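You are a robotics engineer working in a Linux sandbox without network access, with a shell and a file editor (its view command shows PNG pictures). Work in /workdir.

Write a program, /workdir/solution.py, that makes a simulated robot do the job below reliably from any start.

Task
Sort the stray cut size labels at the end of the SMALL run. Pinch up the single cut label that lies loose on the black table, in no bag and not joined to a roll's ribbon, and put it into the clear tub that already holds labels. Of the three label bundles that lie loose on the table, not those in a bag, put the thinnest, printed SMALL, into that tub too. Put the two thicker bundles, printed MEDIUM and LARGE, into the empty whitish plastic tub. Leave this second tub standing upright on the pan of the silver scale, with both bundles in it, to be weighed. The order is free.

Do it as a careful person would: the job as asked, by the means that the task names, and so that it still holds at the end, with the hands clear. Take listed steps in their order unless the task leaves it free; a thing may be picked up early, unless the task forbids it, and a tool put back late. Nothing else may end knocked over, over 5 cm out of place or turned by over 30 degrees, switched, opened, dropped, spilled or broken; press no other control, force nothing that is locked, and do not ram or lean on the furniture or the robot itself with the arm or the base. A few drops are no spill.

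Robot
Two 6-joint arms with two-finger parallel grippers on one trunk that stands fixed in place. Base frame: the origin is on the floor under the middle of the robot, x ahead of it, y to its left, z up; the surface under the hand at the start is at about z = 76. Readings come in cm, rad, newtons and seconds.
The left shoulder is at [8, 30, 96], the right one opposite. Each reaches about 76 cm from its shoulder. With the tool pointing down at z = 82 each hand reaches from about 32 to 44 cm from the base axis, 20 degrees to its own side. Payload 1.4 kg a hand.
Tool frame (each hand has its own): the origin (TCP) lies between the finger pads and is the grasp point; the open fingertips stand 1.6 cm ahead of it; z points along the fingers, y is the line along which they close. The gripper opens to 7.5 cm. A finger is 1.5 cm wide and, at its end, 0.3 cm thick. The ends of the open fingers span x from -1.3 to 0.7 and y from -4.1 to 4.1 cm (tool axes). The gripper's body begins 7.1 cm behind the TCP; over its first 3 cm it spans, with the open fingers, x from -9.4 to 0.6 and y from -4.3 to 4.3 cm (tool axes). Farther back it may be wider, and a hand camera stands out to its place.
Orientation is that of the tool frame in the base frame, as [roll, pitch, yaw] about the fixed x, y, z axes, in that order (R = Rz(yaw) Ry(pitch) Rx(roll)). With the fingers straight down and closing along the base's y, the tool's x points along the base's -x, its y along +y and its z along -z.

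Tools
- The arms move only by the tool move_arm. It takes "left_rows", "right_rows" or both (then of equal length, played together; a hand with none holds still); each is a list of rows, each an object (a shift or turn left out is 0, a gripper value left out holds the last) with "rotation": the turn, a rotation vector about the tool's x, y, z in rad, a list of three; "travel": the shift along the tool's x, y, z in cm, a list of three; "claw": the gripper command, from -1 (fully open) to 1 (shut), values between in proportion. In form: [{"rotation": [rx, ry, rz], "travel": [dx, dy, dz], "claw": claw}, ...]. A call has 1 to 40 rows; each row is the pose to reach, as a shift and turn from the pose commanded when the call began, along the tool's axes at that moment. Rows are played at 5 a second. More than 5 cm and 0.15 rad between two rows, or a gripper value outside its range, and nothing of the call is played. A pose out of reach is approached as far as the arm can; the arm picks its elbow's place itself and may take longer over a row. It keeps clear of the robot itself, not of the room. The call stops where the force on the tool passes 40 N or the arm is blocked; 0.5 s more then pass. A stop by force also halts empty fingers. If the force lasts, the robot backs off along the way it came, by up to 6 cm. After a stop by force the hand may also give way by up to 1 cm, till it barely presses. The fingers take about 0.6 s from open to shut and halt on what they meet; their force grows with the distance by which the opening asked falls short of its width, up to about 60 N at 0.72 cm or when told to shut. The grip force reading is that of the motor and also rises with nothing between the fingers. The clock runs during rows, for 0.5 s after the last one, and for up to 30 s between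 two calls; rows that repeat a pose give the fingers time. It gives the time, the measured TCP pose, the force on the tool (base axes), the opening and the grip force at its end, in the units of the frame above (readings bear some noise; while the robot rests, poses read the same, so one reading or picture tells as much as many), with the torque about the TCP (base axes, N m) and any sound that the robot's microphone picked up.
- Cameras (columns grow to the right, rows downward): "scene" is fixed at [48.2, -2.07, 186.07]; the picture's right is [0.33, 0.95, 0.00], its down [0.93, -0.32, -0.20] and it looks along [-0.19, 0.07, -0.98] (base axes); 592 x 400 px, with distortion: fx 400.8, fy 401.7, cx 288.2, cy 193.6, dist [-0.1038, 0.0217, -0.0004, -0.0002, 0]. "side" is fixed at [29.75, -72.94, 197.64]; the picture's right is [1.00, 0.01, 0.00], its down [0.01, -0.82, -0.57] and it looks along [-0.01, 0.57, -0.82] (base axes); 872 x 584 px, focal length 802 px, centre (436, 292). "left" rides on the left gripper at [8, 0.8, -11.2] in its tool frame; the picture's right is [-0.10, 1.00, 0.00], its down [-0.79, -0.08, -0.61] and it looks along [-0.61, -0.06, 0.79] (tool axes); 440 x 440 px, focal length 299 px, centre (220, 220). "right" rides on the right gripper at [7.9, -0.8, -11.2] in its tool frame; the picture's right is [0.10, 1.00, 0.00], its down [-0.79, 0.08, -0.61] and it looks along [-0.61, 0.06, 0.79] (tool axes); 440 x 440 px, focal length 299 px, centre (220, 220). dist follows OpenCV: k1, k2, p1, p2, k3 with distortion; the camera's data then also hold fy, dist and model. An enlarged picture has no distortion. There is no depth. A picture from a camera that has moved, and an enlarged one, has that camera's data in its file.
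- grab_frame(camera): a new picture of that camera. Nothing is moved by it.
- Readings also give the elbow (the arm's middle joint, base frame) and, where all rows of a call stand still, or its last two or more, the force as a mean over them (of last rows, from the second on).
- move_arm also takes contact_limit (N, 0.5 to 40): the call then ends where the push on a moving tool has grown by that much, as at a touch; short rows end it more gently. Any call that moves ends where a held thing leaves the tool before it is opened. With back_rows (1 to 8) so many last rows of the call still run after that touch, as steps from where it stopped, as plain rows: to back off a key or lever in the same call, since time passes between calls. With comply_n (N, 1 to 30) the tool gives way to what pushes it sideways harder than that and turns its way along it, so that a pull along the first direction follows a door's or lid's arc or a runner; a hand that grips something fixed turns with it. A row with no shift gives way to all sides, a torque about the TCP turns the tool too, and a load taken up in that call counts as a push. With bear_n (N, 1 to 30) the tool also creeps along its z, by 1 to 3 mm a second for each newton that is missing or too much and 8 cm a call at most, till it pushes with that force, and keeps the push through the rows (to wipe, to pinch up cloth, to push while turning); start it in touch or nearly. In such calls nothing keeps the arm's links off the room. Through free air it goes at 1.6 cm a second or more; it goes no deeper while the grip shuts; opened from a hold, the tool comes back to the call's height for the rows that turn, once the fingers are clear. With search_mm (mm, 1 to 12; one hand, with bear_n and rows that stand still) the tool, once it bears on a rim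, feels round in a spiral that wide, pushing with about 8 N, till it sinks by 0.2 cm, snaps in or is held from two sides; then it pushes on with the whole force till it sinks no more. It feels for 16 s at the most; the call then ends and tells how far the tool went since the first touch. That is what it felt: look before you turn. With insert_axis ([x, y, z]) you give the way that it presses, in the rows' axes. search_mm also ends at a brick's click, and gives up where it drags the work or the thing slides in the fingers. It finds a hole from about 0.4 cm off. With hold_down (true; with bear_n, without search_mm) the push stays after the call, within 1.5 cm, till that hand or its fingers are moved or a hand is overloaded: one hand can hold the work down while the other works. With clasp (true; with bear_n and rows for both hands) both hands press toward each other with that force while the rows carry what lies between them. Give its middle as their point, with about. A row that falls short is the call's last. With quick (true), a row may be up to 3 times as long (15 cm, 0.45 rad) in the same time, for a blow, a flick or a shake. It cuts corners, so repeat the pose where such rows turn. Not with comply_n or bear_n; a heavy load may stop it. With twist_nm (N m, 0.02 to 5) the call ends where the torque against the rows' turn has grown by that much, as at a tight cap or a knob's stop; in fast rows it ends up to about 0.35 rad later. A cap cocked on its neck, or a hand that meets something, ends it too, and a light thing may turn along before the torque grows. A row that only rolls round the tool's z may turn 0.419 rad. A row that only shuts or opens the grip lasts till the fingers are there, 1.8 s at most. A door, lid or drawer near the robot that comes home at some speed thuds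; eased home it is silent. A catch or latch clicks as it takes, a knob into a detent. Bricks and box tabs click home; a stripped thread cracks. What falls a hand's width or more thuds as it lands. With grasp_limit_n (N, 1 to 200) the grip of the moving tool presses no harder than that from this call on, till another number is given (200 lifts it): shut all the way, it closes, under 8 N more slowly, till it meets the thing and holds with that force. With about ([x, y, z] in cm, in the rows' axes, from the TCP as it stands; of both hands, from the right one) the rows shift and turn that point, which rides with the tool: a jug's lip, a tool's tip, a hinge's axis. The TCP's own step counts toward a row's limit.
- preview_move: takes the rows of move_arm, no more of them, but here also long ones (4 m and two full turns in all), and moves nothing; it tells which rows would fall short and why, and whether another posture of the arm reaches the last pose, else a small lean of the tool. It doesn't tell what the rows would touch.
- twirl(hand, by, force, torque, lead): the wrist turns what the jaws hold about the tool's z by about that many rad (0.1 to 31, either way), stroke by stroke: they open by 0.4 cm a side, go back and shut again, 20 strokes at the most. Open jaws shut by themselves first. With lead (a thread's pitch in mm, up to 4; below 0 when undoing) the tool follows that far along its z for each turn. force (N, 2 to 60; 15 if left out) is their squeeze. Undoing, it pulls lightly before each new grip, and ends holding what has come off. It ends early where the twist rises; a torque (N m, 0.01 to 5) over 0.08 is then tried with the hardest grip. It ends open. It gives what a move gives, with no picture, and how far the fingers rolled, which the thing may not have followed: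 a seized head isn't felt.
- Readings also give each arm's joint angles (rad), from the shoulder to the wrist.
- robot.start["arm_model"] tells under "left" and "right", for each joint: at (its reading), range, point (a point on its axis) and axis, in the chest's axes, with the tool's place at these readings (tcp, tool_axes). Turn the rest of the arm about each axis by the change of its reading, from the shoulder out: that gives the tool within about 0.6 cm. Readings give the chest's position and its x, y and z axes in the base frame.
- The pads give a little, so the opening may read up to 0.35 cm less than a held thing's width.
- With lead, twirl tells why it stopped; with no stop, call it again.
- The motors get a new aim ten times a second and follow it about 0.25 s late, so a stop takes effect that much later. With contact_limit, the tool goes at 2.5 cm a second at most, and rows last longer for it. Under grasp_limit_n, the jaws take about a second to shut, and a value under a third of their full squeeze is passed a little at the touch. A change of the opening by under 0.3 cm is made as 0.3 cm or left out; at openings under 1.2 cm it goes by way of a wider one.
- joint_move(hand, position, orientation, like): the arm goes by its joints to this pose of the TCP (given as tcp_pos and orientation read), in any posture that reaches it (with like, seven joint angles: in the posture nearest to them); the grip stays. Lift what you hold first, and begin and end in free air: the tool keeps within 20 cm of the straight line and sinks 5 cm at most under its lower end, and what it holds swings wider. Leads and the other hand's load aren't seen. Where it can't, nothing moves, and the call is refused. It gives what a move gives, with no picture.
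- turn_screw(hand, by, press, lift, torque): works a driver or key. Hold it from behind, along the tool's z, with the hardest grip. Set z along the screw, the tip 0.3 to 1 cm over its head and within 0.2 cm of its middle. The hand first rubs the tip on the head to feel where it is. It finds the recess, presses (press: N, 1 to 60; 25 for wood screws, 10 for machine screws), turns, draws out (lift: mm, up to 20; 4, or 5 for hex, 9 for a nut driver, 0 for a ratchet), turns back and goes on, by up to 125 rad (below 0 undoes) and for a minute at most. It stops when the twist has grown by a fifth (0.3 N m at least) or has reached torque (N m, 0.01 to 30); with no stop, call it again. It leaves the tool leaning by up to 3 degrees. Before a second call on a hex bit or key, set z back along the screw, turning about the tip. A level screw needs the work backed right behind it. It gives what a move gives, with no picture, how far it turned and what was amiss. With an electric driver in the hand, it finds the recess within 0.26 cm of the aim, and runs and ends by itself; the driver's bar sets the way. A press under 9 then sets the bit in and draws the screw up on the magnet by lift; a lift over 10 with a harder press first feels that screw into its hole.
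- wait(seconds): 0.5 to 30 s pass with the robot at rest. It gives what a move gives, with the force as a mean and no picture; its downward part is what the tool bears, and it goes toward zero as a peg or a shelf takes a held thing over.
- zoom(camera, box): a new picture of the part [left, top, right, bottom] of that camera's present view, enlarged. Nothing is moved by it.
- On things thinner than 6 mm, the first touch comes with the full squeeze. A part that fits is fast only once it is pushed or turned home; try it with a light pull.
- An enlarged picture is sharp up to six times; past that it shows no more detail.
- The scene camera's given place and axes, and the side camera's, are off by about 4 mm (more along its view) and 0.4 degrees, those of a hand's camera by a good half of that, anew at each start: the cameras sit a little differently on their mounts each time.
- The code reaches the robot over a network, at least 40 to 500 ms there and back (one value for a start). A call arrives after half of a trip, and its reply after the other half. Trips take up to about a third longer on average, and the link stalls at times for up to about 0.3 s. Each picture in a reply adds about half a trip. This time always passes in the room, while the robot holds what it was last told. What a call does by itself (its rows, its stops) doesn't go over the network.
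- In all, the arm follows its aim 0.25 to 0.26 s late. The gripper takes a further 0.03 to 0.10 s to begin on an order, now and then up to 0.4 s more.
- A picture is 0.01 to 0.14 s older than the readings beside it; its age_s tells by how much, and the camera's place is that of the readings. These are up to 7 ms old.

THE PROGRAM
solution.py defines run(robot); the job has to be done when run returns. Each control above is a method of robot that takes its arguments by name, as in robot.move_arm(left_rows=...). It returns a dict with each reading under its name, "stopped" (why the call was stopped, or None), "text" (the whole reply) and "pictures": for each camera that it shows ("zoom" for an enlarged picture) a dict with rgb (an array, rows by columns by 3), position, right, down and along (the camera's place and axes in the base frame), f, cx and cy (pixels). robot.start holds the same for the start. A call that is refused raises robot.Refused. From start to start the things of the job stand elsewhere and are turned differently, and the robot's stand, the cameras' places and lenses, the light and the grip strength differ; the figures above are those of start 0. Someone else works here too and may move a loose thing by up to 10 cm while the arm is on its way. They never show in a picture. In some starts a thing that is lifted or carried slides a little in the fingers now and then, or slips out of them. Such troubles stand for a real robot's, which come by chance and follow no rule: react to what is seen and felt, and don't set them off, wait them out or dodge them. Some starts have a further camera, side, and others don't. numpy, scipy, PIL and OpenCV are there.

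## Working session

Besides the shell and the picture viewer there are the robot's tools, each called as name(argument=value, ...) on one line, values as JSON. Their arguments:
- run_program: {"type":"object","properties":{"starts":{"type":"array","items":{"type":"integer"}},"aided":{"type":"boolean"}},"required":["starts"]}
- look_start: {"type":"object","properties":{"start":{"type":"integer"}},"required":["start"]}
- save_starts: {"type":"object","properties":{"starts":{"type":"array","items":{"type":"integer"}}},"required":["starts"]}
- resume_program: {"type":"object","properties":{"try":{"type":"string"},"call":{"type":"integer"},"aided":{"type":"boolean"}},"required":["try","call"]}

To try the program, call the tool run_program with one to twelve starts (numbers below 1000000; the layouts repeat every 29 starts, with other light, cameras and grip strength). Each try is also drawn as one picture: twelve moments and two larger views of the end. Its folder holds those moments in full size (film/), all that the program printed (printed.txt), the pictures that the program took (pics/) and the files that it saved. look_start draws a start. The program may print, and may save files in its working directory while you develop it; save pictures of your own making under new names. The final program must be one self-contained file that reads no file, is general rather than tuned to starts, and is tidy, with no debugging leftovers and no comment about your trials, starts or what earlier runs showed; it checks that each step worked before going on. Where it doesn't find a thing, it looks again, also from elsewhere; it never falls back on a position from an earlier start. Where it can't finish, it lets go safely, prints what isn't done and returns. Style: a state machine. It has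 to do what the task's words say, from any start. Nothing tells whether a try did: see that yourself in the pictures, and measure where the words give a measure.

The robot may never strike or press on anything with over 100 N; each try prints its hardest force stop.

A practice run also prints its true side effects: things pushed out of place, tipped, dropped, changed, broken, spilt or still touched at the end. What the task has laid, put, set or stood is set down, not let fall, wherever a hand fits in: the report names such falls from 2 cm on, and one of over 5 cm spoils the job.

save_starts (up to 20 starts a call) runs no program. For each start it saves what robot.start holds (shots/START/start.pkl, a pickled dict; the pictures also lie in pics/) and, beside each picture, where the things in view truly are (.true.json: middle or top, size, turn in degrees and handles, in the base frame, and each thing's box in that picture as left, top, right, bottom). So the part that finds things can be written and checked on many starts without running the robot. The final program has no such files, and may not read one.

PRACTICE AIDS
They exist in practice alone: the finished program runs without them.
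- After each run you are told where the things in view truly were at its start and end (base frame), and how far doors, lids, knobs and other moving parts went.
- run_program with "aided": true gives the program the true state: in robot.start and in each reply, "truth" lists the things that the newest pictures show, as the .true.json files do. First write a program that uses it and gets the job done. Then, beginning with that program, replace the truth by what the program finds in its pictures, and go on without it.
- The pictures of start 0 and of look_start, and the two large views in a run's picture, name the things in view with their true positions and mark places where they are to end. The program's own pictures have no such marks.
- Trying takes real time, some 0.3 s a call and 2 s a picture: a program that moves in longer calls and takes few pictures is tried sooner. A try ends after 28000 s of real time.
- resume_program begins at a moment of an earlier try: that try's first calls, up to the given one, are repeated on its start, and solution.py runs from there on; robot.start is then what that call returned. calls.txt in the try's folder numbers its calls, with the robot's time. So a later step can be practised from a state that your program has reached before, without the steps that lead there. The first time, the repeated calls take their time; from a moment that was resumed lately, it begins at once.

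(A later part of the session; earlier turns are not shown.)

```bash
cd /workdir; cat src/p1*; cat src/p2*
```

```text
"""Sorts the stray size labels: the loose label and the SMALL bundle go into the label tub, the MEDIUM and LARGE
bundles into the spare tub, and that tub onto the scale.

The scene camera finds the things; the hand cameras then guide each grasp and measure the error of the arms' readings.
The class Job is the state machine. Lengths are in cm, angles in rad, forces in N.
"""

import contextlib
import copy
import itertools
from collections import Counter, namedtuple

import cv2
import numpy as np
from scipy import ndimage
from scipy.linalg import block_diag
from scipy.spatial.transform import Rotation

def log(*a): print(*a, file=open("log.txt", "a"))  # BUILD: drop
def truth(reply, keys=("single", "bundle", "tub")): return " ".join(t["name"].replace("bundle of ", "")[:9] + str(t["centre"]).replace(" ", "") + str(t.get("tilt") or "") for t in reply.get("truth", []) if any(k in t["name"] for k in keys))  # BUILD: drop
UP = np.array([0.0, 0.0, 1.0])
TABLE = 76.0
LABEL_LENGTH, LABEL_WIDTH, LABEL_THICKNESS = 5.6, 3.5, 0.03
BAR_FROM, BAR_TO, BAR_HALF = 0.33, 1.05, 1.58
TUB_HEIGHT, TUB_RIM, TUB_BORE, TUB_FOOT, TUB_LIP = 11.8, 7.28, 6.89, 6.3, 0.35


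def turn(vector):
    """Rotation matrix of a rotation vector."""
    return cv2.Rodrigues(np.asarray(vector, float))[0]


def turn_vector(matrix):
    return Rotation.from_matrix(matrix).as_rotvec()


def heading(angle):
    return np.array([np.cos(angle), np.sin(angle), 0.0])


def wrap(angle):
    return (angle + np.pi) % (2 * np.pi) - np.pi


def finger_corners(opening, side):
    """The outlines of a finger's inner and outer face in the tool frame."""
    profile = [(0.7, 1.6, 0.35), (-1.3, 1.6, 0.35), (-5.7, -4.0, 1.8), (-9.4, -5.9, 2.4),
               (-9.4, -7.0, 2.4), (0.7, -7.0, 2.4), (0.7, -5.9, 2.4)]
    return np.array([[(x, side * (opening / 2 + outer * thick), z) for x, z, thick in profile] for outer in (0, 1)])


class View:
    """A picture and its camera. A hand camera's view also knows the tool that carries it."""

    def __init__(self, picture, camera=None, tool=None, opening=None):
        self.camera = camera
        self.rgb = picture["rgb"].astype(np.float32)
        self.grey = self.rgb.mean(axis=2)
        self.position = np.array(picture["position"], float)
        self.axes = np.array([picture["right"], picture["down"], picture["along"]], float)
        self.focal = np.array([picture["f"], picture.get("fy", picture["f"])], float)
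        self.centre = np.array([picture["cx"], picture["cy"]], float) - 0.5
        self.distortion = picture.get("dist")
        self.tool, self.opening = tool, opening
        self.read = self.position, self.axes
        self.open = np.ones(self.grey.shape, np.uint8)
        if tool is not None:
            self.mask_fingers()

    def mask_fingers(self):
        tcp, axes = self.tool
        body = np.array([(x, y, z) for x in (0.7, -9.4) for y in (-7, 7) for z in (-6.3, -11)])
        for part in (finger_corners(self.opening, -1), finger_corners(self.opening, 1), body):
            outline = cv2.convexHull(self.project(tcp + part.reshape(-1, 3) @ axes.T).astype(np.int32))
            cv2.fillConvexPoly(self.open, outline, 0)
        self.open = cv2.erode(self.open, np.ones((9, 9), np.uint8))

    def correct(self, error):
        """Puts the camera where it is if the hand is turned by error[:3] and higher by error[3] than read."""
        tcp, rotation = self.tool[0], turn(error[:3])
        self.position = tcp + error[3] * UP + rotation @ (self.read[0] - tcp)
        self.axes = self.read[1] @ rotation.T

    def project(self, points):
        local = (np.asarray(points, float) - self.position) @ self.axes.T
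        flat = local[..., :2] / np.maximum(local[..., 2:], 0.5)
        if self.distortion is not None:
            k1, k2, p1, p2 = self.distortion[:4]
            x, y = flat[..., 0], flat[..., 1]
            r2 = x * x + y * y
            gain = 1 + k1 * r2 + k2 * r2 * r2
            flat = np.stack([x * gain + 2 * p1 * x * y + p2 * (r2 + 2 * x * x),
                             y * gain + p1 * (r2 + 2 * y * y) + 2 * p2 * x * y], axis=-1)
        return flat * self.focal + self.centre

    def sample(self, image, pixels, outside=0):
        pixels = pixels.astype(np.float32)
        grid = pixels if pixels.ndim == 3 else pixels[None]
        values = cv2.remap(image, grid, None, cv2.INTER_LINEAR, borderValue=outside)
        return values if pixels.ndim == 3 else values[0]

    def sees(self, pixels):
        return self.sample(self.open, pixels) > 0

    def pixel_size(self, point):
        return np.linalg.norm(point - self.position) / self.focal[0]
from p1_geometry import *  # BUILD: drop

THICKNESS = {"SMALL": 1.6, "MEDIUM": 2.4, "LARGE": 3.2}
ITEMS = {"label", *THICKNESS}
SCALE_LENGTH, SCALE_WIDTH, SCALE_HEIGHT, PAN_OFFSET = 21.9, 16.8, 1.8, 1.9
ROLL_RADIUS, ROLL_CORE, ROLL_HEIGHT, RIBBON_ROLL_HEIGHT = 5.6, 1.7, 10.5, 5.4


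def line_edge(start, end, bright, level=1.0, step=0.25):
    """Samples of a straight edge: u, v, level (0 foot, 1 top) and the way to its bright side."""
    start, end = np.array(start, float), np.array(end, float)
    share = np.linspace(0.08, 0.92, max(2, int(np.linalg.norm(end - start) / step)))[:, None]
    return np.hstack([start + (end - start) * share, np.tile([level, *bright], (len(share), 1))])


def ring_edge(radius, outward):
    angle = np.linspace(0, 2 * np.pi, int(radius * 16), endpoint=False)
    spoke = np.column_stack([np.cos(angle), np.sin(angle)])
    return np.column_stack([radius * spoke, np.ones(len(angle)), outward * spoke])


class Thing:
    """An upright thing. Its pose is x, y, yaw, height and the level that it stands on."""

    def __init__(self, xy, yaw, height, level=TABLE):
        self.pose = np.array([xy[0], xy[1], yaw, height, level], float)
        self.slack = np.array([5.0, 5.0, 0.5, 0.001, 0.001])
        self.match = self.support = 0.0
        self.roughness, self.least_support = 0.08, 0.45

    xy = property(lambda self: self.pose[:2].copy())
    yaw = property(lambda self: self.pose[2])
    height = property(lambda self: self.pose[3])
    level = property(lambda self: self.pose[4])
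    top = property(lambda self: np.append(self.xy, self.level + self.height))

    def place(self, local):
        """Base-frame points of (u, v, share of the height)."""
        local = np.asarray(local, float)
        cos, sin = np.cos(self.yaw), np.sin(self.yaw)
        u, v, share = local[..., 0], local[..., 1], local[..., 2]
        return np.stack([self.pose[0] + u * cos - v * sin, self.pose[1] + u * sin + v * cos,
                         self.level + share * self.height], axis=-1)

    def turned(self, xy, yaws):
        """Copies of it at that place, one for each yaw."""
        copies = [copy.deepcopy(self) for _ in yaws]
        for thing, yaw in zip(copies, yaws):
            thing.pose[:3] = xy[0], xy[1], yaw
        return copies

    def distance(self, other):
        return np.linalg.norm(self.xy - other.xy)

    def resize(self, eye, height, level):
        """Gives it another height and level, keeping its top on the same line of sight."""
        sight = self.top - eye
        self.pose[:2] += sight[:2] * (level + height - self.top[2]) / sight[2]
        self.pose[3:] = height, level

    def box_clearance(self, points, length, width):
        local = np.abs((points - self.top) @ turn(self.yaw * UP))
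        return np.max([local[:, 0] - length / 2, local[:, 1] - width / 2, points[:, 2] - self.top[2]], axis=0)


class Tub(Thing):
    def __init__(self, xy, level=TABLE):
        super().__init__(xy, 0.0, TUB_HEIGHT, level)
        self.slack[2] = 0.001

    def edges(self, eye=None):
        """Both sides of the rim's lip: the lower edge where a side faces the eye, else the upper one."""
        edges = np.vstack([ring_edge(TUB_RIM, -1), ring_edge(TUB_BORE, 1)])
        if eye is not None:
            edges[((eye[:2] - self.xy - edges[:, :2]) * edges[:, 3:]).sum(axis=1) > 0, 2] += TUB_LIP / self.height
        return edges

    def search(self, view):
        return search_outline(view, [self], self.xy, 24)[0]

    def beyond_wall(self, points):
        """How far each point is outside the middle of the wall, and how far above the rim."""
        wall = np.interp(points[:, 2], (self.level, self.top[2]), (TUB_FOOT, TUB_BORE + 0.2))
        return np.linalg.norm(points[:, :2] - self.xy, axis=1) - wall, points[:, 2] - self.top[2]

    def clearance(self, points):
        across, above = self.beyond_wall(points)
        return np.maximum(across - 0.2, above)

    def wall_clearance(self, points):
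        across, above = self.beyond_wall(points)
        return np.hypot(across, np.maximum(above, 0)) - 0.2


class Roll(Thing):
    def __init__(self, xy):
        super().__init__(xy, 0.0, ROLL_HEIGHT)

    def edges(self, eye=None):
        return np.vstack([ring_edge(ROLL_RADIUS, -1)] + 3 * [ring_edge(ROLL_CORE, 1)])

    def clearance(self, points):
        across = np.linalg.norm(points[:, :2] - self.xy, axis=1) - ROLL_RADIUS
        return np.maximum(across, points[:, 2] - self.top[2]) - 0.3


class Scale(Thing):
    """Its yaw points from the display toward the pan."""

    def __init__(self, xy, yaw=0.0):
        super().__init__(xy, yaw, SCALE_HEIGHT)

    @property
    def pan(self):
        return self.place([PAN_OFFSET, 0, 1])

    def clearance(self, points):
        return self.box_clearance(points, SCALE_LENGTH, SCALE_WIDTH)

    def edges(self, eye=None):
        a, b = SCALE_LENGTH / 2, SCALE_WIDTH / 2
        return np.vstack([edge for s in (-1, 1) for edge in (
            line_edge((s * a, 1 - b), (s * a, b - 1), (-s, 0), step=0.5),
            line_edge((1 - a, s * b), (a - 1, s * b), (0, -s), step=0.5))])


class Stack(Thing):
    """A label or a bundle of them. Its yaw points to the end with the dark bar."""

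    def __init__(self, xy, yaw, height, level=TABLE, length=LABEL_LENGTH, width=LABEL_WIDTH, printed=True):
        super().__init__(xy, yaw, height, level)
        self.length, self.width, self.printed = length, width, printed
        self.roughness = 0.15 if height > 0.5 else 0.03
        self.least_support = 0.6 if printed else 0.45
        self.free_end = -1

    def corners(self):
        a, b = self.length / 2, self.width / 2
        return np.array([(a, -b), (a, b), (-a, b), (-a, -b)])

    def clearance(self, points):
        return self.box_clearance(points, self.length, self.width)

    def edges(self, eye=None):
        """The outline as seen from the eye (without one, that of the top), and the dark bar."""
        eye = np.zeros(2) if eye is None else (turn(-self.yaw * UP) @ (eye - self.top))[:2]
        corners, edges = self.corners(), []
        for k, normal in enumerate(np.array([(1, 0), (0, 1), (-1, 0), (0, -1)])):
            faces_eye = (eye - corners[k]) @ normal > 0
            edges.append(line_edge(corners[k], corners[(k + 1) % 4], -normal, 0.0 if faces_eye else 1.0))
        if self.printed:
            edges.append(line_edge((BAR_TO, -BAR_HALF), (BAR_TO, BAR_HALF), (1, 0)))
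            edges += [line_edge((BAR_FROM, s * BAR_HALF), (BAR_TO, s * BAR_HALF), (0, s)) for s in (-1, 1)]
        return np.vstack(edges)

    def search(self, view):
        """Where it shows best. A blank one is easily mistaken, so near places are preferred for it."""
        models = self.turned(self.xy, self.yaw + np.radians(np.arange(-12, 13, 4)))
        top = TopView(view, self.xy, 17, self.top[2], 0.12)
        remote = 0 if self.printed else 0.04 * np.linalg.norm(top.xy - self.xy, axis=2)
        return top.best(models, top.sketch_match(models) - remote, 1, 3.0)[0]

    def sketch(self, eye, step):
        """How it looks in a top view at the height of its top: picture and mask."""
        fine = step / 3
        half = 3 * int(np.ceil((4.2 + self.height * 0.5) / step)) + 1
        canvas = np.zeros((2 * half + 1, 2 * half + 1), np.float32)

        def paint(corners, tone, shift=(0, 0)):
            flat = corners @ turn(self.yaw * UP)[:2, :2].T
            points = np.vstack([flat, flat + shift]) / fine + half
            cv2.fillConvexPoly(canvas, cv2.convexHull(np.round(points).astype(np.int32)), tone)

        sight = eye - self.top
        paint(self.corners(), 0.6, sight[:2] * self.height / (sight[2] + self.height))
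        paint(self.corners(), 1.0)
        if self.printed:
            paint(np.array([(u, v) for u in (BAR_FROM, BAR_TO) for v in (-BAR_HALF, BAR_HALF)]), 0.25)
        size = len(canvas) // 3
        picture = cv2.resize(canvas, (size, size), interpolation=cv2.INTER_AREA)
        return picture, ndimage.distance_transform_edt(picture < 0.1) * step < 0.65


class TopView:
    """A view resampled onto a level plane: columns run along x, rows along y."""

    def __init__(self, view, centre, size, z, step):
        xs, ys = (c + np.arange(-int(s / 2 / step), int(s / 2 / step) + 1) * step
                  for c, s in zip(centre, np.broadcast_to(size, 2)))
        self.xy = np.stack(np.meshgrid(xs, ys), axis=-1)
        self.step, self.z, self.eye = step, z, view.position
        pixels = view.project(np.dstack([self.xy, np.full(self.xy.shape[:2], z)]))
        coarser = step / view.pixel_size(np.array([centre[0], centre[1], z]))
        rgb = cv2.GaussianBlur(view.rgb, (0, 0), 0.4 * coarser) if coarser > 1.2 else view.rgb
        self.rgb = view.sample(rgb, pixels)
        self.grey = self.rgb.mean(axis=2)
        self.seen = cv2.erode(view.sees(pixels).astype(np.uint8), np.ones((5, 5), np.uint8)).astype(np.float32)

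    @staticmethod
    def correlate(image, kernel):
        return cv2.filter2D(image, -1, kernel.astype(np.float32), borderType=cv2.BORDER_CONSTANT)

    def edge_match(self, things):
        """For each thing, the share of its edges that the picture bears out at each place."""
        rgb = cv2.GaussianBlur(self.rgb, (0, 0), 0.7)
        slope = np.gradient(rgb, axis=1) + 1j * np.gradient(rgb, axis=0)
        field = (slope ** 2).sum(axis=2) / ((np.abs(slope) ** 2).sum(axis=2) + 25) * self.seen
        matches = []
        for thing in things:
            edges = thing.edges()
            cells = (thing.place(edges[:, :3])[:, :2] - thing.xy) / self.step
            half = int(np.abs(cells).max()) + 4
            column, row = np.round(cells + half).astype(int).T
            doubled = 2 * (np.arctan2(edges[:, 4], edges[:, 3]) + thing.yaw)
            kernels = np.zeros((3, 2 * half + 1, 2 * half + 1), np.float32)
            for kernel, weight in zip(kernels, (np.cos(doubled), np.sin(doubled), 1.0)):
                np.add.at(kernel, (row, column), weight / len(edges))
            cos, sin, count = (cv2.GaussianBlur(kernel, (0, 0), 0.7) for kernel in kernels)
            hits = self.correlate(field.real.astype(np.float32), cos) + self.correlate(field.imag.astype(np.float32), sin)
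            matches.append(hits / np.maximum(self.correlate(self.seen, count), 0.7))
        return np.array(matches)

    def sketch_match(self, stacks):
        """For each stack, the normalised correlation of its sketch with the picture at each place."""
        grey, matches = self.grey * self.seen, []
        for stack in stacks:
            picture, mask = stack.sketch(self.eye, self.step)
            picture = (picture - picture[mask].mean()) * mask
            count = np.maximum(self.correlate(self.seen, mask), 1)
            mean = self.correlate(grey, mask) / count
            spread = np.maximum(self.correlate(grey * grey, mask) - count * mean ** 2, 150 * count)
            product = self.correlate(grey, picture) - mean * self.correlate(self.seen, picture)
            matches.append(product / np.sqrt(spread * (picture ** 2).sum()))
        return np.array(matches)

    def peaks(self, score, count, apart):
        """The cells with the highest score that lie so far apart, best first."""
        score = score.copy()
        for _ in range(count):
            cell = np.unravel_index(score.argmax(), score.shape)
            yield cell
            score[np.linalg.norm(self.xy - self.xy[cell], axis=2) < apart] = -1

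    def best(self, things, matches, count, apart):
        """Copies of the things at the best-matching places, best first."""
        found = []
        for cell in self.peaks(matches.max(axis=0), count, apart):
            scores = matches[:, cell[0], cell[1]]
            thing = copy.deepcopy(things[scores.argmax()])
            thing.pose[:2], thing.match = self.xy[cell], float(scores.max())
            found.append(thing)
        return found

    def covered_by(self, thing):
        """The cells where the camera sees the thing."""
        sight = np.dstack([self.xy, np.full(self.grey.shape, self.z)]).reshape(-1, 3) - self.eye
        gaps = [thing.clearance(self.eye + sight * (z - self.eye[2]) / (self.z - self.eye[2]))
                for z in np.linspace(thing.level, thing.top[2], 5)]
        return (np.min(gaps, axis=0) < 0.4).reshape(self.grey.shape)


def find_edges(view, thing, edges, reach):
    """Looks across each edge for a rise in brightness: (in view, found, pixel, normal)."""
    local, bright = edges[:, :3], np.column_stack([edges[:, 3:], np.zeros(len(edges))])
    pixels = view.project(thing.place(local))
    along = view.project(thing.place(local + 0.05 * np.cross(UP, bright))) - pixels
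    along /= np.linalg.norm(along, axis=1, keepdims=True) + 1e-9
    normal = along[:, ::-1] * [-1, 1]
    normal *= np.sign(((view.project(thing.place(local + 0.05 * bright)) - pixels) * normal).sum(1))[:, None]
    offsets = np.arange(-reach - 1.5, reach + 1.6, 0.5)
    probes = pixels[:, None] + offsets[:, None] * normal[:, None]
    profile = sum(view.sample(view.grey, probes + k * along[:, None]) for k in (-1.5, 0, 1.5)) / 3
    rise, offsets = 2 * ndimage.gaussian_filter1d(profile, 1.5, axis=1, order=1)[:, 3:-3], offsets[3:-3]
    peak = np.clip((rise * np.exp(-0.5 * (offsets / reach) ** 2)).argmax(axis=1), 1, len(offsets) - 2)
    before, at, after = (rise[np.arange(len(peak)), peak + k] for k in (-1, 0, 1))
    shift = offsets[peak] + 0.5 * np.clip(0.5 * (before - after) / np.minimum(before - 2 * at + after, -1e-6), -1, 1)
    visible = view.sees(probes).all(axis=1)
    return visible, visible & (at > 2.5), pixels + normal * shift[:, None], normal


def fit(view, thing, reach, error=None, covariance=None):
    """Moves the thing till its edges lie on those of the picture, searching `reach` cm around them.

    Given the hand's pose error and its covariance, these are refined too and returned.
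    thing.support becomes the share of its edges that fit.
    """
    start = thing.pose.copy() if error is None else np.concatenate([thing.pose, error])
    prior = np.diag(thing.slack ** -2.0)
    if error is not None:
        prior = block_diag(prior, np.linalg.inv(covariance))
    values, pixel = start.copy(), view.pixel_size(thing.top)
    tolerance = max(1.0, 0.08 / pixel)

    def apply(state):
        thing.pose = state[:5].copy()
        if error is not None:
            view.correct(state[5:])

    for span in np.geomspace(max(reach / pixel, 2.5 * tolerance), 2.5 * tolerance, 7):
        apply(values)
        noise = max(0.6, thing.roughness / pixel, 0.2 * span)
        edges = thing.edges(view.position)
        _, found, pixels, normal = find_edges(view, thing, edges, span)

        def misfit(state):
            apply(state)
            return ((view.project(thing.place(edges[found, :3])) - pixels[found]) * normal[found]).sum(axis=1)

        residual = misfit(values)
        jacobian = np.column_stack([(misfit(values + step) - residual) / 1e-4 for step in 1e-4 * np.eye(len(values))])
        change = np.zeros(len(values))
        for _ in range(4):
            weight = 1 / noise ** 2 / (1 + ((residual + jacobian @ change) / (0.3 * span)) ** 2)
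            information = jacobian.T @ (jacobian * weight[:, None]) + prior
            change = -np.linalg.solve(information, jacobian.T @ (weight * residual) + prior @ (values - start))
        values = values + change
    apply(values)
    edges = thing.edges(view.position)
    visible, found, pixels, _ = find_edges(view, thing, edges, 2.5 * tolerance)
    close = np.linalg.norm(view.project(thing.place(edges[:, :3])) - pixels, axis=1) < 1.5 * tolerance
    thing.support = (found & close).sum() / max(visible.sum(), 0.6 * len(edges))
    return values[5:], np.linalg.inv(information)[5:, 5:]


def fit_from_afar(view, thing, reach):
    """A fit that allows for the camera being nearer or farther than it is said to be."""
    level, slack = thing.level, thing.slack[4]
    thing.slack[4] = 1.0
    fit(view, thing, reach)
    thing.slack[4] = slack
    thing.resize(view.position, thing.height, level)


def patch(view, thing, us, vs, share=1.0):
    """The picture's colours on a grid of the thing's own coordinates: rows along u, columns along v."""
    v, u = np.meshgrid(vs, us)
    return view.sample(view.rgb, view.project(thing.place(np.dstack([u, v, np.full(u.shape, share)]))))


def read_word(view, stack):
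    """How well each size word matches the print on the stack's dark bar."""
    step = 0.035
    bar = patch(view, stack, np.arange(1.17, 0.22, -step), np.arange(1.3, -1.3, -step)).mean(axis=2)
    scores = {}
    for word, height in (("SMALL", 0.40), ("MEDIUM", 0.34), ("LARGE", 0.40)):
        canvas = np.zeros((80, 400), np.uint8)
        cv2.putText(canvas, word, (10, 60), cv2.FONT_HERSHEY_SIMPLEX, 2, 255, 7)
        x, y, w, h = cv2.boundingRect(canvas)
        scores[word] = 0.0
        for width in (1.68, 1.76, 1.84):
            letters = cv2.resize(canvas[y:y + h, x:x + w].astype(np.float32),
                                 (round(width / step), round(height / step)), interpolation=cv2.INTER_AREA)
            letters = cv2.GaussianBlur(np.pad(letters, 1), (0, 0), 0.9)
            scores[word] = max(scores[word], float(cv2.matchTemplate(bar, letters, cv2.TM_CCOEFF_NORMED).max()))
    return scores


def band_redness(view, stack):
    """How much redder than any mix of paper and ink the reddest stripe across the stack's middle is."""
    across = np.linspace(-0.4, 0.4, 21) * stack.width
    paper = np.percentile(patch(view, stack, np.arange(-1.0, -0.3, 0.05), across), 60, axis=(0, 1))
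    ink = np.percentile(patch(view, stack, np.arange(BAR_FROM + 0.15, BAR_TO - 0.1, 0.05), across), 20, axis=(0, 1))
    stripes = patch(view, stack, np.arange(-0.5, 0.5, 0.04), across).mean(axis=1)
    shade = np.clip((stripes - ink) / np.maximum(paper - ink, 10), 0.15, 1)
    return float((shade[:, 0] - shade[:, 1:].mean(axis=1)).max())


def dark_surround(view, stack):
    """The share of the stack's outline that has bare black table beside it."""
    edges = stack.edges(view.position)
    edges = edges[(np.abs(edges[:, 0]) > stack.length / 2 - 0.01) | (np.abs(edges[:, 1]) > stack.width / 2 - 0.01)]
    beside = view.project(stack.place(np.column_stack([edges[:, :2] - 0.7 * edges[:, 3:], edges[:, 2]])))
    white = np.median(patch(view, stack, np.linspace(-2.4, 0, 9), np.linspace(-0.4, 0.4, 9) * stack.width))
    return float((view.sample(view.grey, beside) < 0.4 * white).mean())


def free_end(view, stack):
    """The end of the stack, 1 or -1, that has more bare table before it."""
    us, vs = np.linspace(0.4, 2, 9) + stack.length / 2, np.linspace(-1.8, 1.8, 19)
    return min((-1, 1), key=lambda end: patch(view, stack, end * us, vs).mean())


def clutter(view, tub):
    """How much fine pattern shows on the tub's floor."""
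    grid = np.arange(-3.5, 3.5, 0.1)
    floor = patch(view, tub, grid, grid, 0.04).mean(axis=2)
    return float(np.median(np.abs(cv2.GaussianBlur(floor, (0, 0), 1) - cv2.GaussianBlur(floor, (0, 0), 4))))


def face_display(view, scale):
    """Turns the scale so that the end with the display and the button lies behind. Returns their contrast."""
    display = np.vstack([line_edge((-8.55 + 1.2 * s, -3), (-8.55 + 1.2 * s, 3), (s, 0)) for s in (-1, 1)]
                        + [line_edge((-9.75, 3 * s), (-7.35, 3 * s), (0, s)) for s in (-1, 1)])
    button = ring_edge(1.0, 1) + [-8.5, -5.5, 0, 0, 0]
    contrast = []
    for end in (np.array([1, 1, 1]), np.array([-1, -1, 1])):
        contrast.append(0.0)
        for edges in (display, button):
            across = np.column_stack([0.35 * edges[:, 3:], np.zeros(len(edges))])
            inside, outside = (view.sample(view.grey, view.project(scale.place(end * (edges[:, :3] + s * across))))
                               for s in (-1, 1))
            contrast[-1] += abs(np.median(inside - outside))
    if contrast[1] > contrast[0]:
        scale.pose[2] += np.pi
    return max(contrast)


def search_stacks(view, model, centre, size, count=1, step=0.12):
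    """The places and turns where a stack like the model shows best."""
    models = model.turned(centre, np.radians(np.arange(0, 360, 10)))
    top = TopView(view, centre, size, model.top[2], step)
    return top.best(models, top.sketch_match(models), count, 3.0)


def search_fallen(view, name, point):
    """The outline near the point that best fits the item, lying on any face or, if it is the label, creased."""
    if name == "label":
        shapes = [(length, LABEL_WIDTH, 0.4) for length in (3.0, 3.8, 4.4, 5.0, LABEL_LENGTH)]
    else:
        shapes = [(LABEL_LENGTH, LABEL_WIDTH, THICKNESS[name]), (LABEL_LENGTH, THICKNESS[name], LABEL_WIDTH),
                  (LABEL_WIDTH, THICKNESS[name], LABEL_LENGTH)]
    found = []
    for length, width, height in shapes:
        models = Stack(point, 0, height, TABLE, length, width, False).turned(point, np.radians(np.arange(0, 180, 4)))
        top = TopView(view, point, 14, TABLE + height, 0.1)
        found += top.best(models, top.edge_match(models) - 0.03 * ((top.xy - point) ** 2).sum(axis=2), 1, 3.0)
    stack = max(found, key=lambda stack: stack.match * (stack.length + stack.width) ** 0.3)
    if name == "label" and stack.length < 4:
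        face = patch(view, stack, np.linspace(-1.2, 1.2, 25), np.linspace(-1.2, 1.2, 25)).mean(axis=2)
        stack.pose[2] += np.pi / 2 * (face.mean(axis=0).std() > face.mean(axis=1).std())
    if name == "label" or dark_surround(view, stack) < 0.5:
        stack.roughness, stack.slack[4] = 0.35, 0.001 if name == "label" else 0.8
    stack.free_end = free_end(view, stack) if stack.length == LABEL_LENGTH else 0
    return stack


def search_outline(view, models, centre, size, count=1, step=0.2):
    """The places where the edges of one of the models show best."""
    top = TopView(view, centre, size, models[0].top[2], step)
    return top.best(models, top.edge_match(models), count, 8.0)
```

```bash
cd /workdir; cat src/p3*; cat src/p4*
```

```text
from p2_vision import *  # BUILD: drop

POINTING_DOWN = np.diag([-1.0, 1.0, -1.0])
FULL_OPENING = 7.5
FINGERTIP = np.array([-0.3, 0.0, 1.6])
TRAVEL_HEIGHT = 96.0
STIFFNESS = 25.0


def attitude(yaw, pitch=0.0, roll=0.0):
    """Tool axes: down and turned by yaw. Pitch lowers the camera's side, roll leans the jaws sideways."""
    return turn(yaw * UP) @ turn([0, -pitch, 0]) @ turn([roll, 0, 0]) @ POINTING_DOWN


def behind(axes):
    """The level direction from the fingers toward the hand's camera."""
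    return np.append(axes[:2, 0] / np.linalg.norm(axes[:2, 0]), 0)


def claw(opening):
    return float(np.clip(1 - 2 * opening / FULL_OPENING, -1, 1))


class Setback(Exception):
    """A step did not work out as it should."""


class Kinematics:
    """The six moving joints of one arm, from the robot's own model of it."""

    JOINTS = [0, 1, 3, 4, 5, 6]

    def __init__(self, model, chest):
        self.rest, self.limits, self.points, self.axes = (
            np.array(model[key], float)[self.JOINTS] for key in ("at", "range", "point", "axis"))
        self.points += chest
        self.limits[2, 0] = 0.45
        self.tcp = np.array(model["tcp"]) + chest
        self.tool = Rotation.from_matrix(np.array(model["tool_axes"]).T).as_matrix()

    def azimuth(self, position):
        return np.arctan2(position[1] - self.points[0, 1], position[0] - self.points[0, 0])

    def forward(self, angles):
        rotation, shift, axes, points = np.eye(3), np.zeros(3), [], []
        for axis, point, change in zip(self.axes, self.points, angles - self.rest):
            axes.append(rotation @ axis)
            points.append(rotation @ point + shift)
            rotation = rotation @ turn(axis * change)
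            shift = points[-1] - rotation @ point
        position, axes = rotation @ self.tcp + shift, np.array(axes)
        return position, rotation @ self.tool, np.vstack([np.cross(axes, position - points).T, 20 * axes.T])

    def margin(self, position, axes):
        """The least room that any joint has left at this pose; negative if it is out of reach."""
        azimuth = self.azimuth(position)
        angles = np.array([azimuth * self.axes[0, 2], 0.3, 1.8, 0.9, 1.57, 0.0])
        angles[5] = wrap(np.arctan2(-axes[0, 1], axes[1, 1]) - azimuth) * np.sign(self.axes[5, 2])
        for _ in range(25):
            reached, reached_axes, jacobian = self.forward(angles)
            miss = np.concatenate([position - reached, 20 * cv2.Rodrigues(axes @ reached_axes.T)[0].ravel()])
            if np.abs(miss).max() < 0.05:
                return min((angles - self.limits[:, 0]).min(), (self.limits[:, 1] - angles).min())
            step = jacobian.T @ np.linalg.solve(jacobian @ jacobian.T + 0.5 * np.eye(6), miss)
            angles += step * min(1.0, 0.5 / np.abs(step).max())
        return -1.0


class Arm:
    """One arm. Poses given to it and by it are true ones: the error of its readings is allowed for."""

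    def __init__(self, robot, name):
        self.robot, self.name = robot, name
        self.kinematics = Kinematics(robot.start["arm_model"][name], np.array(robot.start["chest position"]))
        self.reply = robot.start
        self.error = np.zeros(4)
        self.covariance = None
        self.doubt()

    def reading(self, key):
        return self.reply[f"{self.name}_{key}"]

    @property
    def opening(self):
        return self.reading("opening")

    def read_pose(self):
        return np.array(self.reading("tcp_pos")), Rotation.from_euler("xyz", self.reading("orientation")).as_matrix()

    def error_frame(self, position):
        """The pose error swings round with the arm; this takes it into the base frame."""
        return block_diag(turn(self.kinematics.azimuth(position) * UP), 1.0)

    def pose(self):
        position, axes = self.read_pose()
        error = self.error_frame(position) @ self.error
        return position + error[3] * UP, turn(error[:3]) @ axes

    def as_read(self, position, axes):
        error = self.error_frame(position) @ self.error
        return position - error[3] * UP, turn(-error[:3]) @ axes

    def tip(self):
        position, axes = self.pose()
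        return position + axes @ FINGERTIP

    def reaches(self, position, axes, room=0.05):
        return self.kinematics.margin(*self.as_read(position, axes)) > room

    def eased(self, position, axes):
        """The axes, leaning outward as far as the wrist needs to reach the position."""
        across = heading(self.kinematics.azimuth(position) - np.pi / 2)
        for lean in np.arange(0, 0.8, 0.04):
            if self.reaches(position, turn(lean * across) @ axes):
                return turn(lean * across) @ axes
        return axes

    def lean_and_yaw(self, position, axes):
        lean = np.cross(-UP, axes[:, 2])
        lean *= np.arccos(np.clip(-axes[2, 2], -1, 1)) / (np.linalg.norm(lean) + 1e-9)
        level = turn(-lean) @ axes
        azimuth = self.kinematics.azimuth(position)
        return np.append(lean[:2], azimuth + wrap(np.arctan2(-level[0, 1], level[1, 1]) - azimuth))

    def rows(self, position, axes, pace):
        """Rows of a straight, smoothly started and ended move, at about `pace` cm a row."""
        here, here_axes = self.pose()
        first, last = self.lean_and_yaw(here, here_axes), self.lean_and_yaw(position, axes)
        read, read_axes = self.read_pose()
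        count = max(np.linalg.norm(position - here) / pace, np.linalg.norm(last - first) / 0.1)
        share = np.linspace(0, 1, int(count) + 3)[1:]
        rows, before = [], (np.zeros(3), np.zeros(3))
        for s in share - 0.1 * np.sin(2 * np.pi * share) / 2:
            point, angles = here + s * (position - here), first + s * (last - first)
            point, facing = self.as_read(point, self.eased(point, turn([*angles[:2], 0]) @ attitude(angles[2])))
            shift, spin = read_axes.T @ (point - read), Rotation.from_matrix(read_axes.T @ facing)
            step = Rotation.from_rotvec(before[1]).inv() * spin
            parts = int(max(step.magnitude() / 0.14, np.linalg.norm(shift - before[0]) / 4.8)) + 1
            for part in np.arange(1, parts + 1) / parts:
                rotation = Rotation.from_rotvec(before[1]) * Rotation.from_rotvec(part * step.as_rotvec())
                rows.append({"travel": (before[0] + part * (shift - before[0])).tolist(),
                             "rotation": rotation.as_rotvec().tolist()})
            before = shift, spin.as_rotvec()
        return rows

    def play(self, rows, **options):
        before = self.read_pose()[0]
        self.reply = self.robot.move_arm(**{f"{self.name}_rows": rows}, **options)
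        moved = np.linalg.norm(self.read_pose()[0] - before)
        self.covariance += np.diag([0.003, 0.003, 0.002, 0.06]) ** 2 * min(moved, 25.0)
        if self.reply["stopped"]: log("   stop", self.name, self.tip().round(1), self.reading("ft_force"), self.opening, self.reply["stopped"][:170])  # BUILD: drop
        return self.reply["stopped"]

    def move(self, position, axes, pace=3.0, within=np.inf, **options):
        """Moves there, then corrects what the soft joints left till it is `within` cm. Returns why it stopped."""
        for _ in range(5):
            rows = self.rows(position, axes, pace)
            stopped = self.play(rows[:40], **options)
            if stopped:
                return stopped
            here, here_axes = self.pose()
            askew = np.linalg.norm(turn_vector(here_axes.T @ self.eased(position, axes)))
            if len(rows) <= 40 and max(np.linalg.norm(here - position), 7 * askew) < within:
                break
        return None

    def go(self, position, axes, **options):
        """A move through free air."""
        stopped = self.move(position, axes, **options)
        if stopped:
            raise Setback(f"the {self.name} arm {stopped}")

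    def feel(self, position, axes, within=0.35, resting=np.inf):
        """Moves there slowly, giving up where it is blocked or rests with that force. Returns how far short it is."""
        short = np.inf
        for _ in range(4):
            self.move(position, axes, pace=1.5, contact_limit=16)
            before, short = short, np.linalg.norm(self.pose()[0] - position)
            if short > within: log('   feel', (self.pose()[0] - position).round(2), self.reading('ft_force'), self.reading('joint angles'), self.reply['text'][:0])  # BUILD: drop
            if short < within or before - short < 0.15 or (short < 2.5 and self.reading("ft_force")[2] > resting):
                break
        return short

    def shift(self, offset, **options):
        position, axes = self.pose()
        self.go(position + offset, axes, **options)

    def ease(self):
        """Takes the push off a hand that rests on something."""
        push = self.reading("ft_force")[2]
        if push > 7:
            self.shift((push - 4) / STIFFNESS * UP)

    def rise(self):
        """Draws the hand straight up, above everything on the table."""
        below = TRAVEL_HEIGHT - self.pose()[0][2]
        if below > 1.0:
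            self.shift(below * UP, pace=2.0, within=1.0)

    def travel(self, position, axes):
        self.rise()
        self.go(position, axes, within=1.5)

    def park(self):
        """Swings the arm out of the scene camera's way."""
        side = 1 if self.name == "left" else -1
        position = np.array([20.0, 54.0 * side, 99.0])
        if np.linalg.norm(self.pose()[0] - position) > 3:
            self.travel(position, attitude(1.05 * side, 0.17))

    def grip(self, opening):
        """Sets the fingers. A stop halts them, so the order is then given again."""
        for _ in range(3):
            if not self.play([{"claw": claw(opening)}] * 3):
                break

    def look(self):
        reply = self.robot.grab_frame(camera=self.name)
        if truth(reply): log("     T", truth(reply))  # BUILD: drop
        view = View(reply["pictures"][self.name], self.name, self.read_pose(), self.opening)
        view.correct(self.error_frame(view.tool[0]) @ self.error)
        return view

    def doubt(self):
        """Forgets how sure the error of the readings was."""
        self.covariance = np.diag([0.06, 0.06, 0.03, 0.7]) ** 2

    @property
    def in_doubt(self):
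        return self.covariance[0, 0] > 0.05 ** 2

    def sight(self, thing, tolerance):
        """The thing as this hand sees it, if it is about where expected. This also teaches the readings' error."""
        view = self.look()
        frame = self.error_frame(view.tool[0])
        error, covariance = frame @ self.error, frame @ self.covariance @ frame.T
        spread = np.sqrt(np.diag(covariance))
        guesses = [np.zeros(4)]
        if self.in_doubt:
            steps = itertools.product(np.linspace(-1.6, 1.6, 5), np.linspace(-1.6, 1.6, 5), [0], (-1.2, 0, 1.2))
            guesses = sorted(np.array(list(steps)), key=np.linalg.norm)
        fits = []
        for guess, searching in [(guesses[0], False)] + [(guess, True) for guess in guesses]:
            view.correct(error + guess * spread)
            seen = thing.search(view) if searching else copy.deepcopy(thing)
            found = fit(view, seen, 0.8, error + guess * spread, covariance)
            if np.linalg.norm(found[0][:3]) < 0.2 and abs(found[0][3]) < 2.2:
                fits.append((seen, *found))
                if seen.support > 0.88:
                    break
        if not fits:
            return None
        seen, error, covariance = max(fits, key=lambda entry: entry[0].support)
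        log("  sight", type(thing).__name__, seen.pose[:3].round(2).tolist(), "n", len(fits), "s %.2f" % seen.support, np.degrees(error[:2]).round(1), error[3].round(2), self.tip().round(1))  # BUILD: drop
        if seen.support < thing.least_support or seen.distance(thing) > tolerance:
            return None
        self.error, self.covariance = frame.T @ error, frame.T @ covariance @ frame
        return seen
from p3_arm import *  # BUILD: drop

Grasp = namedtuple("Grasp", "spin pitch roll shift opening")
Entry = namedtuple("Entry", "offset axes height")
Carry = namedtuple("Carry", "bearing side pitch spin")


def along_outline(corners):
    """Closely spaced points on the closed line through the corners."""
    corners = np.asarray(corners, float)
    return np.vstack([np.linspace(a, b, 2 + int(np.linalg.norm(b - a) / 0.35))
                      for a, b in zip(corners, np.roll(corners, -1, axis=0))])


def box_outline(xs, ys, zs):
    loop = ((0, 0), (0, 1), (1, 1), (1, 0))
    faces = [[(x, ys[i], zs[k]) for i, k in loop] for x in xs] + [[(xs[i], y, zs[k]) for i, k in loop] for y in ys]
    return np.vstack([along_outline(face) for face in faces])


def hand_outline(opening):
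    """Points on the fingers, body, camera and wrist, in the tool frame."""
    fingers = [along_outline(face) for side in (-1, 1) for face in finger_corners(opening, side)]
    boxes = [box_outline((-9.4, 0.6), (-4.3, 4.3), (-7.1, -9)), box_outline((-9.4, -7.4), (-1.4, 1.4), (-9, -11)),
             box_outline((-1.5, 8), (-1.6, 1.6), (-11.5, -12.5)), box_outline((7.1, 10.3), (-2.4, 2.4), (-10.4, -13.6))]
    wrist = [2.9 * heading(angle) + [-4.4, 0, z] for angle in np.arange(0, 6.2, 0.3) for z in np.arange(-20, -9, 1.0)]
    return np.vstack(fingers + boxes + [wrist])


def room(points, obstacles):
    """The least clearance of the points from the obstacles and from the robot's own stand."""
    stand = np.maximum(points[:, 0] - 17, points[:, 2] - 90)
    return min(gaps.min() for gaps in [stand] + [thing.clearance(points) for thing in obstacles])


def span(stack, spin):
    """The stack's size between the jaws."""
    return stack.length if abs(np.sin(spin)) > 0.5 else stack.width


def grasp_pose(stack, grasp):
    """The pose in which the pads close on the stack's sides, and how much of its height they cover."""
    axes = attitude(stack.yaw + grasp.spin, grasp.pitch, grasp.roll)
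    lowest_corner = abs(axes[2, 0]) + abs(axes[2, 1]) * grasp.opening / 2
    tip = max(stack.height - 2.0, lowest_corner - 0.1)
    cover = stack.height - tip - abs(axes[2, 1]) * span(stack, grasp.spin) / 2
    depth = max(stack.height - tip, 0) / 2
    middle = stack.place([0, 0, 0]) + (tip + depth) * UP + grasp.shift * heading(stack.yaw)
    return middle - axes @ (FINGERTIP + depth / axes[2, 2] * UP), axes, cover


def backed_off(position, axes, height):
    """The point behind the position, along the fingers, that lies higher by so much."""
    return position + axes[:, 2] * height / axes[2, 2]


def grasp_choices(stack):
    if stack.height < 0.5:
        shift, opening = (0.85 * stack.free_end, 5.3) if stack.length == LABEL_LENGTH else (0, 7.0)
        return [Grasp(side * np.pi / 2, pitch, 0, shift, opening) for side in (-1, 1) for pitch in (0, 0.14)]
    leans = itertools.product(np.radians([-10, 0, 10, 20, 30]), np.radians([-21, -14, -7, 0, 7, 14, 21]))
    return [Grasp(spin, pitch, roll, shift, opening)
            for (pitch, roll), spin in itertools.product(leans, np.arange(4) * np.pi / 2)
            for shift in ((0, -1, 1) if span(stack, spin + np.pi / 2) > 5 else (0,))
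            for opening in {min(span(stack, spin) + play, 7.3) for play in (1.8, 2.9)}]


def plan_grasp(arm, stack, obstacles, failed):
    """The best reachable grasp, chiefly by the room around the hand on its way in: (merit, grasp)."""
    outlines, rated = {}, []
    obstacles = [thing for thing in obstacles if thing.distance(stack) < 25]
    for grasp in grasp_choices(stack):
        position, axes, cover = grasp_pose(stack, grasp)
        twist = abs(wrap(stack.yaw + grasp.spin - arm.kinematics.azimuth(position)))
        if twist > 2.1 or (cover < 0.7 and stack.height > 0.5):
            continue
        if grasp.opening not in outlines:
            outlines[grasp.opening] = hand_outline(grasp.opening)
        points = position + outlines[grasp.opening] @ axes.T
        gap = min(room(backed_off(points, axes, height), obstacles) for height in (0, 2, 4.5, 8))
        width = span(stack, grasp.spin)
        merit = min(gap, 1.3) + min(gap, 0.5) + 0.15 * (grasp.opening - width) + 0.5 * min(cover, 1.3)
        cost = 1.3 * abs(grasp.pitch - 0.05 * stack.height) + 2 * abs(grasp.roll) + 0.25 * abs(grasp.shift)
        cost += 0.3 * sum((grasp.spin == other.spin) + (grasp == other) for other in failed)
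        if gap > -0.3:
            rated.append((merit - cost - 0.1 * twist - (1.0 if width > 5 else 0), grasp))
    for merit, grasp in sorted(rated, reverse=True):
        position, axes, _ = grasp_pose(stack, grasp)
        if all(arm.reaches(backed_off(position, axes, height), axes, 0.08) for height in (0, 7)):
            return merit, grasp
    return -np.inf, None


def plan_entry(arm, tub, floor, load, opening, obstacles):
    """The pose, relative to the tub, that brings the load (points in the tool frame) nearest to rest on the floor."""
    hand = np.vstack([hand_outline(opening), load])
    azimuth, rated = arm.kinematics.azimuth(tub.top), []
    for swing, pitch, ahead in itertools.product((0, -0.4, 0.4), np.radians(np.arange(14, 39, 3)), np.arange(-0.5, 2.1, 0.5)):
        axes = attitude(azimuth + swing, pitch)
        position = tub.top + ahead * heading(azimuth + swing) - axes @ FINGERTIP
        points, load_heights = position + hand @ axes.T, (position + load @ axes.T)[:, 2]
        sink, deepest = 4.0, load_heights.min() - floor
        while sink < deepest and tub.wall_clearance(points - (sink + 0.2) * UP).min() > 0.5:
            sink = min(sink + 0.2, deepest)
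        if room(points - sink * UP, obstacles) > 0.7:
            cost = load_heights.mean() - sink + 0.25 * abs(ahead) + abs(swing) + abs(pitch - 0.42)
            rated.append((cost, Entry(position - sink * UP - tub.top, axes, load_heights.mean() - sink - floor)))
    for _, entry in sorted(rated, key=lambda pair: pair[0]):
        position = tub.top + entry.offset
        if all(arm.reaches(np.append(position[:2], z), entry.axes) for z in (position[2], tub.top[2] + 1)):
            return entry
    return None


def rim_pose(tub, bearing, side, pitch):
    """The pose that pinches the tub's wall at that bearing from its middle."""
    taper = np.arctan((TUB_BORE + 0.2 - TUB_FOOT) / TUB_HEIGHT)
    axes = turn(taper * heading(bearing + np.pi / 2)) @ attitude(bearing + side * np.pi / 2, pitch)
    return tub.top + TUB_BORE * heading(bearing) - 1.3 * UP, axes


def plan_carry(arm, tub, goal, obstacles):
    """Bearing, side and pitch of a rim pinch, and the tub's turn on its way, that the arm reaches at both ends."""
    hand, rated = hand_outline(3.6), []
    for bearing, side, pitch in itertools.product(np.radians(np.arange(0, 360, 15)), (-1, 1), np.radians([10, 18, 26, 34])):
        position, axes = rim_pose(tub, bearing, side, pitch)
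        if abs(wrap(bearing + side * np.pi / 2 - arm.kinematics.azimuth(position))) > 1.7:
            continue
        if room(position + hand @ axes.T, obstacles) < 1.0 or not arm.reaches(position + 4.5 * UP, axes, 0.15):
            continue
        for spin in (0, -0.35, 0.35):
            position, axes = rim_pose(goal, bearing + spin, side, pitch)
            margin = arm.kinematics.margin(position + 2.5 * UP, axes)
            if margin > 0.03:
                rated.append((min(margin, 0.35) - 0.5 * abs(pitch - 0.32) - 0.2 * abs(spin), Carry(bearing, side, pitch, spin)))
    return max(rated)[1] if rated else None
```

```bash
cd /workdir; cat src/p5*
```

```text
from p4_plan import *  # BUILD: drop


class Scene:
    """Where the things stand, as far as the cameras have shown them."""

    CENTRE, SIZE = (47.0, 0.0), (70.0, 110.0)
    NEAR_CENTRE, NEAR_SIZE = (42.0, 0.0), (50.0, 104.0)

    def __init__(self, robot):
        self.robot = robot
        self.view = None
        self.things = {}
        self.seen = set()
        self.last_seen = {}

    def __getitem__(self, name):
        return self.things[name]

    def note(self, name, thing):
        self.things[name] = thing
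        self.seen.add(name)

    def obstacles(self, *besides):
        return [thing for name, thing in self.things.items() if name not in besides and name != "label"]

    def grab(self, camera):
        reply = self.robot.grab_frame(camera=camera)
        if truth(reply): log("     T", truth(reply))  # BUILD: drop
        return View(reply["pictures"][camera], camera)

    def closer(self, view, point, times):
        """An enlarged picture around the point. A hand's view is close enough as it is."""
        if view.tool is not None:
            return view
        size = np.array(view.grey.shape[::-1])
        corner = np.clip(view.project(point) - size / times / 2, 0, size - size / times)
        box = [int(value) for value in (*corner, *(corner + size / times))]
        return View(self.robot.zoom(camera=view.camera, box=box)["pictures"]["zoom"])

    def survey(self, wanted):
        """Looks over the table with the scene camera."""
        self.view, self.seen = self.grab("scene"), set()
        self.things = {name: thing for name, thing in self.things.items() if name not in ITEMS}
        self.scan(self.view, wanted)
        self.last_seen.update({name: (self.view, dict(self.things)) for name in self.seen & ITEMS})
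        for name in sorted(set(wanted) & set(self.last_seen) - self.seen):
            self.find_fallen(name)

    def scan(self, view, wanted):
        """Looks in this view for whatever has not been seen since the survey began."""
        if "scale" not in self.seen:
            self.find_scale(view)
        if not {"label tub", "spare tub"} <= self.seen:
            self.find_tubs(view)
        if "roll" not in self.seen:
            roll = search_outline(view, [Roll(self.CENTRE)], self.CENTRE, self.SIZE)[0]
            if roll.match > 0.6:
                self.note("roll", roll)
        self.find_stacks(view, set(wanted) & ITEMS)

    def unmoved(self, view, name):
        if name not in self.things:
            return False
        thing = copy.deepcopy(self[name])
        fit_from_afar(view, thing, 0.5)
        return thing.support > 0.45 and thing.distance(self[name]) < 0.3

    def find_scale(self, view):
        if self.unmoved(view, "scale"):
            return self.seen.add("scale")
        models = Scale(self.CENTRE).turned(self.CENTRE, np.radians(np.arange(0, 180, 3)))
        for scale in search_outline(view, models, self.CENTRE, self.SIZE, 3, 0.35):
            close = self.closer(view, scale.top, 2.5)
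            fit_from_afar(close, scale, 1.0)
            contrast = face_display(close, scale)
            log("  scale", scale.pan.round(1), round(scale.match, 2), round(scale.support, 2), np.round(contrast))  # BUILD: drop
            if scale.support > 0.45 and contrast > 25:
                return self.note("scale", scale)

    def off_pan(self, tub):
        return np.linalg.norm(tub.xy - self["scale"].pan[:2]) if "scale" in self.things else np.inf

    def find_tubs(self, view):
        names = ["label tub", "spare tub"]
        self.seen.update(name for name in names if self.unmoved(view, name))
        for tub in search_outline(view, [Tub(self.CENTRE)], self.CENTRE, self.SIZE, 4):
            missing = [name for name in names if name not in self.seen]
            if not missing or any(tub.distance(self[name]) < 8 for name in names if name in self.seen):
                continue
            if self.off_pan(tub) < 7:
                tub.resize(view.position, TUB_HEIGHT, self["scale"].top[2])
            close = self.closer(view, tub.top, 3.5)
            fit_from_afar(close, tub, 1.0)
            log("  tub", tub.top.round(1), round(tub.match, 2), round(tub.support, 2), round(clutter(close, tub), 1))  # BUILD: drop
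            if set(names) <= set(self.things):
                name = min(names, key=lambda name: tub.distance(self[name]))
            else:
                name = "label tub" if clutter(close, tub) > 2.0 else "spare tub"
            if tub.support > 0.42 and name in missing:
                self.note(name, tub)

    def find_stacks(self, view, wanted):
        for guess in search_stacks(view, Stack(self.CENTRE, 0, 1.5), self.NEAR_CENTRE, self.NEAR_SIZE, 10, 0.25):
            if guess.match < (0.75 if wanted <= self.seen else 0.5) or dark_surround(view, guess) < 0.3:
                continue
            if any(self[name].clearance(guess.top[None])[0] < 0 for name in self.seen):
                continue
            close = self.closer(view, guess.top, 5)
            stack = search_stacks(close, guess, guess.xy, 11)[0]
            fit(close, stack, 0.6)
            words = read_word(close, stack)
            word = max(words, key=words.get)
            name = word if band_redness(close, stack) > 0.13 else "label"
            stack.resize(close.position, THICKNESS.get(name, LABEL_THICKNESS), TABLE)
            fit(close, stack, 0.6)
            dark = dark_surround(close, stack)
            if stack.support > 0.5 and words[word] > 0.45: log("  stack", name, stack.xy.round(1), "m %.2f %.2f s %.2f" % (guess.match, stack.match, stack.support), word, np.round(list(words.values()), 2), "red %.2f dark %.2f" % (band_redness(close, stack), dark))  # BUILD: drop
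            loose = dark > 0.7 and stack.support > 0.88 if name == "label" else dark > 0.4 and stack.support > 0.55
            if words[word] > 0.55 and loose and name not in self.seen:
                stack.free_end = free_end(close, stack)
                self.note(name, stack)
            elif words[word] > 0.7 and name == "label" and 0.5 < stack.support < 0.8 and dark > 0.55:
                stack.resize(close.position, RIBBON_ROLL_HEIGHT, TABLE)
                self.note("ribbon roll", stack)

    def find_fallen(self, name):
        """Looks for an item where the picture has changed since it last lay with its print up."""
        view, things = self.last_seen[name]
        before, now = (TopView(each, self.NEAR_CENTRE, self.NEAR_SIZE, TABLE + 1.5, 0.3) for each in (view, self.view))
        black = np.percentile(now.grey, 30)
        before.grey[now.covered_by(things[name])] = black
        change = np.abs(now.grey - before.grey) * (now.grey > black + 30)
        for other in self.seen:
            if other not in things or self[other].distance(things[other]) > 0.7:
                change[now.covered_by(self[other])] = 0
        amount = cv2.GaussianBlur(change, (0, 0), 1.3 / now.step)
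        for cell in now.peaks(amount, 3, 6.0):
            point = np.append(now.xy[cell], now.z)
            if amount[cell] < 20 or any(thing.clearance(point[None])[0] < 0 for thing in self.obstacles("scale")):
                continue
            close = self.closer(self.view, point, 5)
            stack = search_fallen(close, name, point[:2])
            log("  fallen", name, point.round(1), round(amount[cell]), stack.pose.round(1), stack.length, stack.width, round(stack.match, 2), np.median(change[now.covered_by(stack)]).round(), dark_surround(close, stack))  # BUILD: drop
            if name == "label" and dark_surround(close, stack) < 0.5:
                continue
            if stack.match > 0.5 and np.median(change[now.covered_by(stack)]) > 13:
                return self.note(name, stack)

    def floor_picture(self, tub_name):
        """What the last survey showed of the tub's floor."""
        grid = np.arange(-4.5, 4.6, 0.3)
        return patch(self.view, self[tub_name], grid, grid, 0.15).mean(axis=2)

    def free_spots(self, near):
        """Places on the bare table, no nearer to its edge than `near`: roomy and close ones first."""
        top = TopView(self.view, self.CENTRE, self.SIZE, TABLE, 0.5)
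        grey = ndimage.median_filter(top.grey, 3)
        bare = (grey < 1.5 * np.percentile(grey, 30) + 15) & (top.seen > 0)
        space = ndimage.distance_transform_edt(bare) * top.step
        merit = np.minimum(space, 9) - 0.15 * np.linalg.norm(top.xy - near, axis=2)
        usable = (space > 5) & (top.xy[..., 0] > near[0] - 1) & (np.abs(top.xy[..., 1]) < 48)
        usable[::2] = usable[:, ::2] = False
        return top.xy[usable][np.argsort(-merit[usable])]
```

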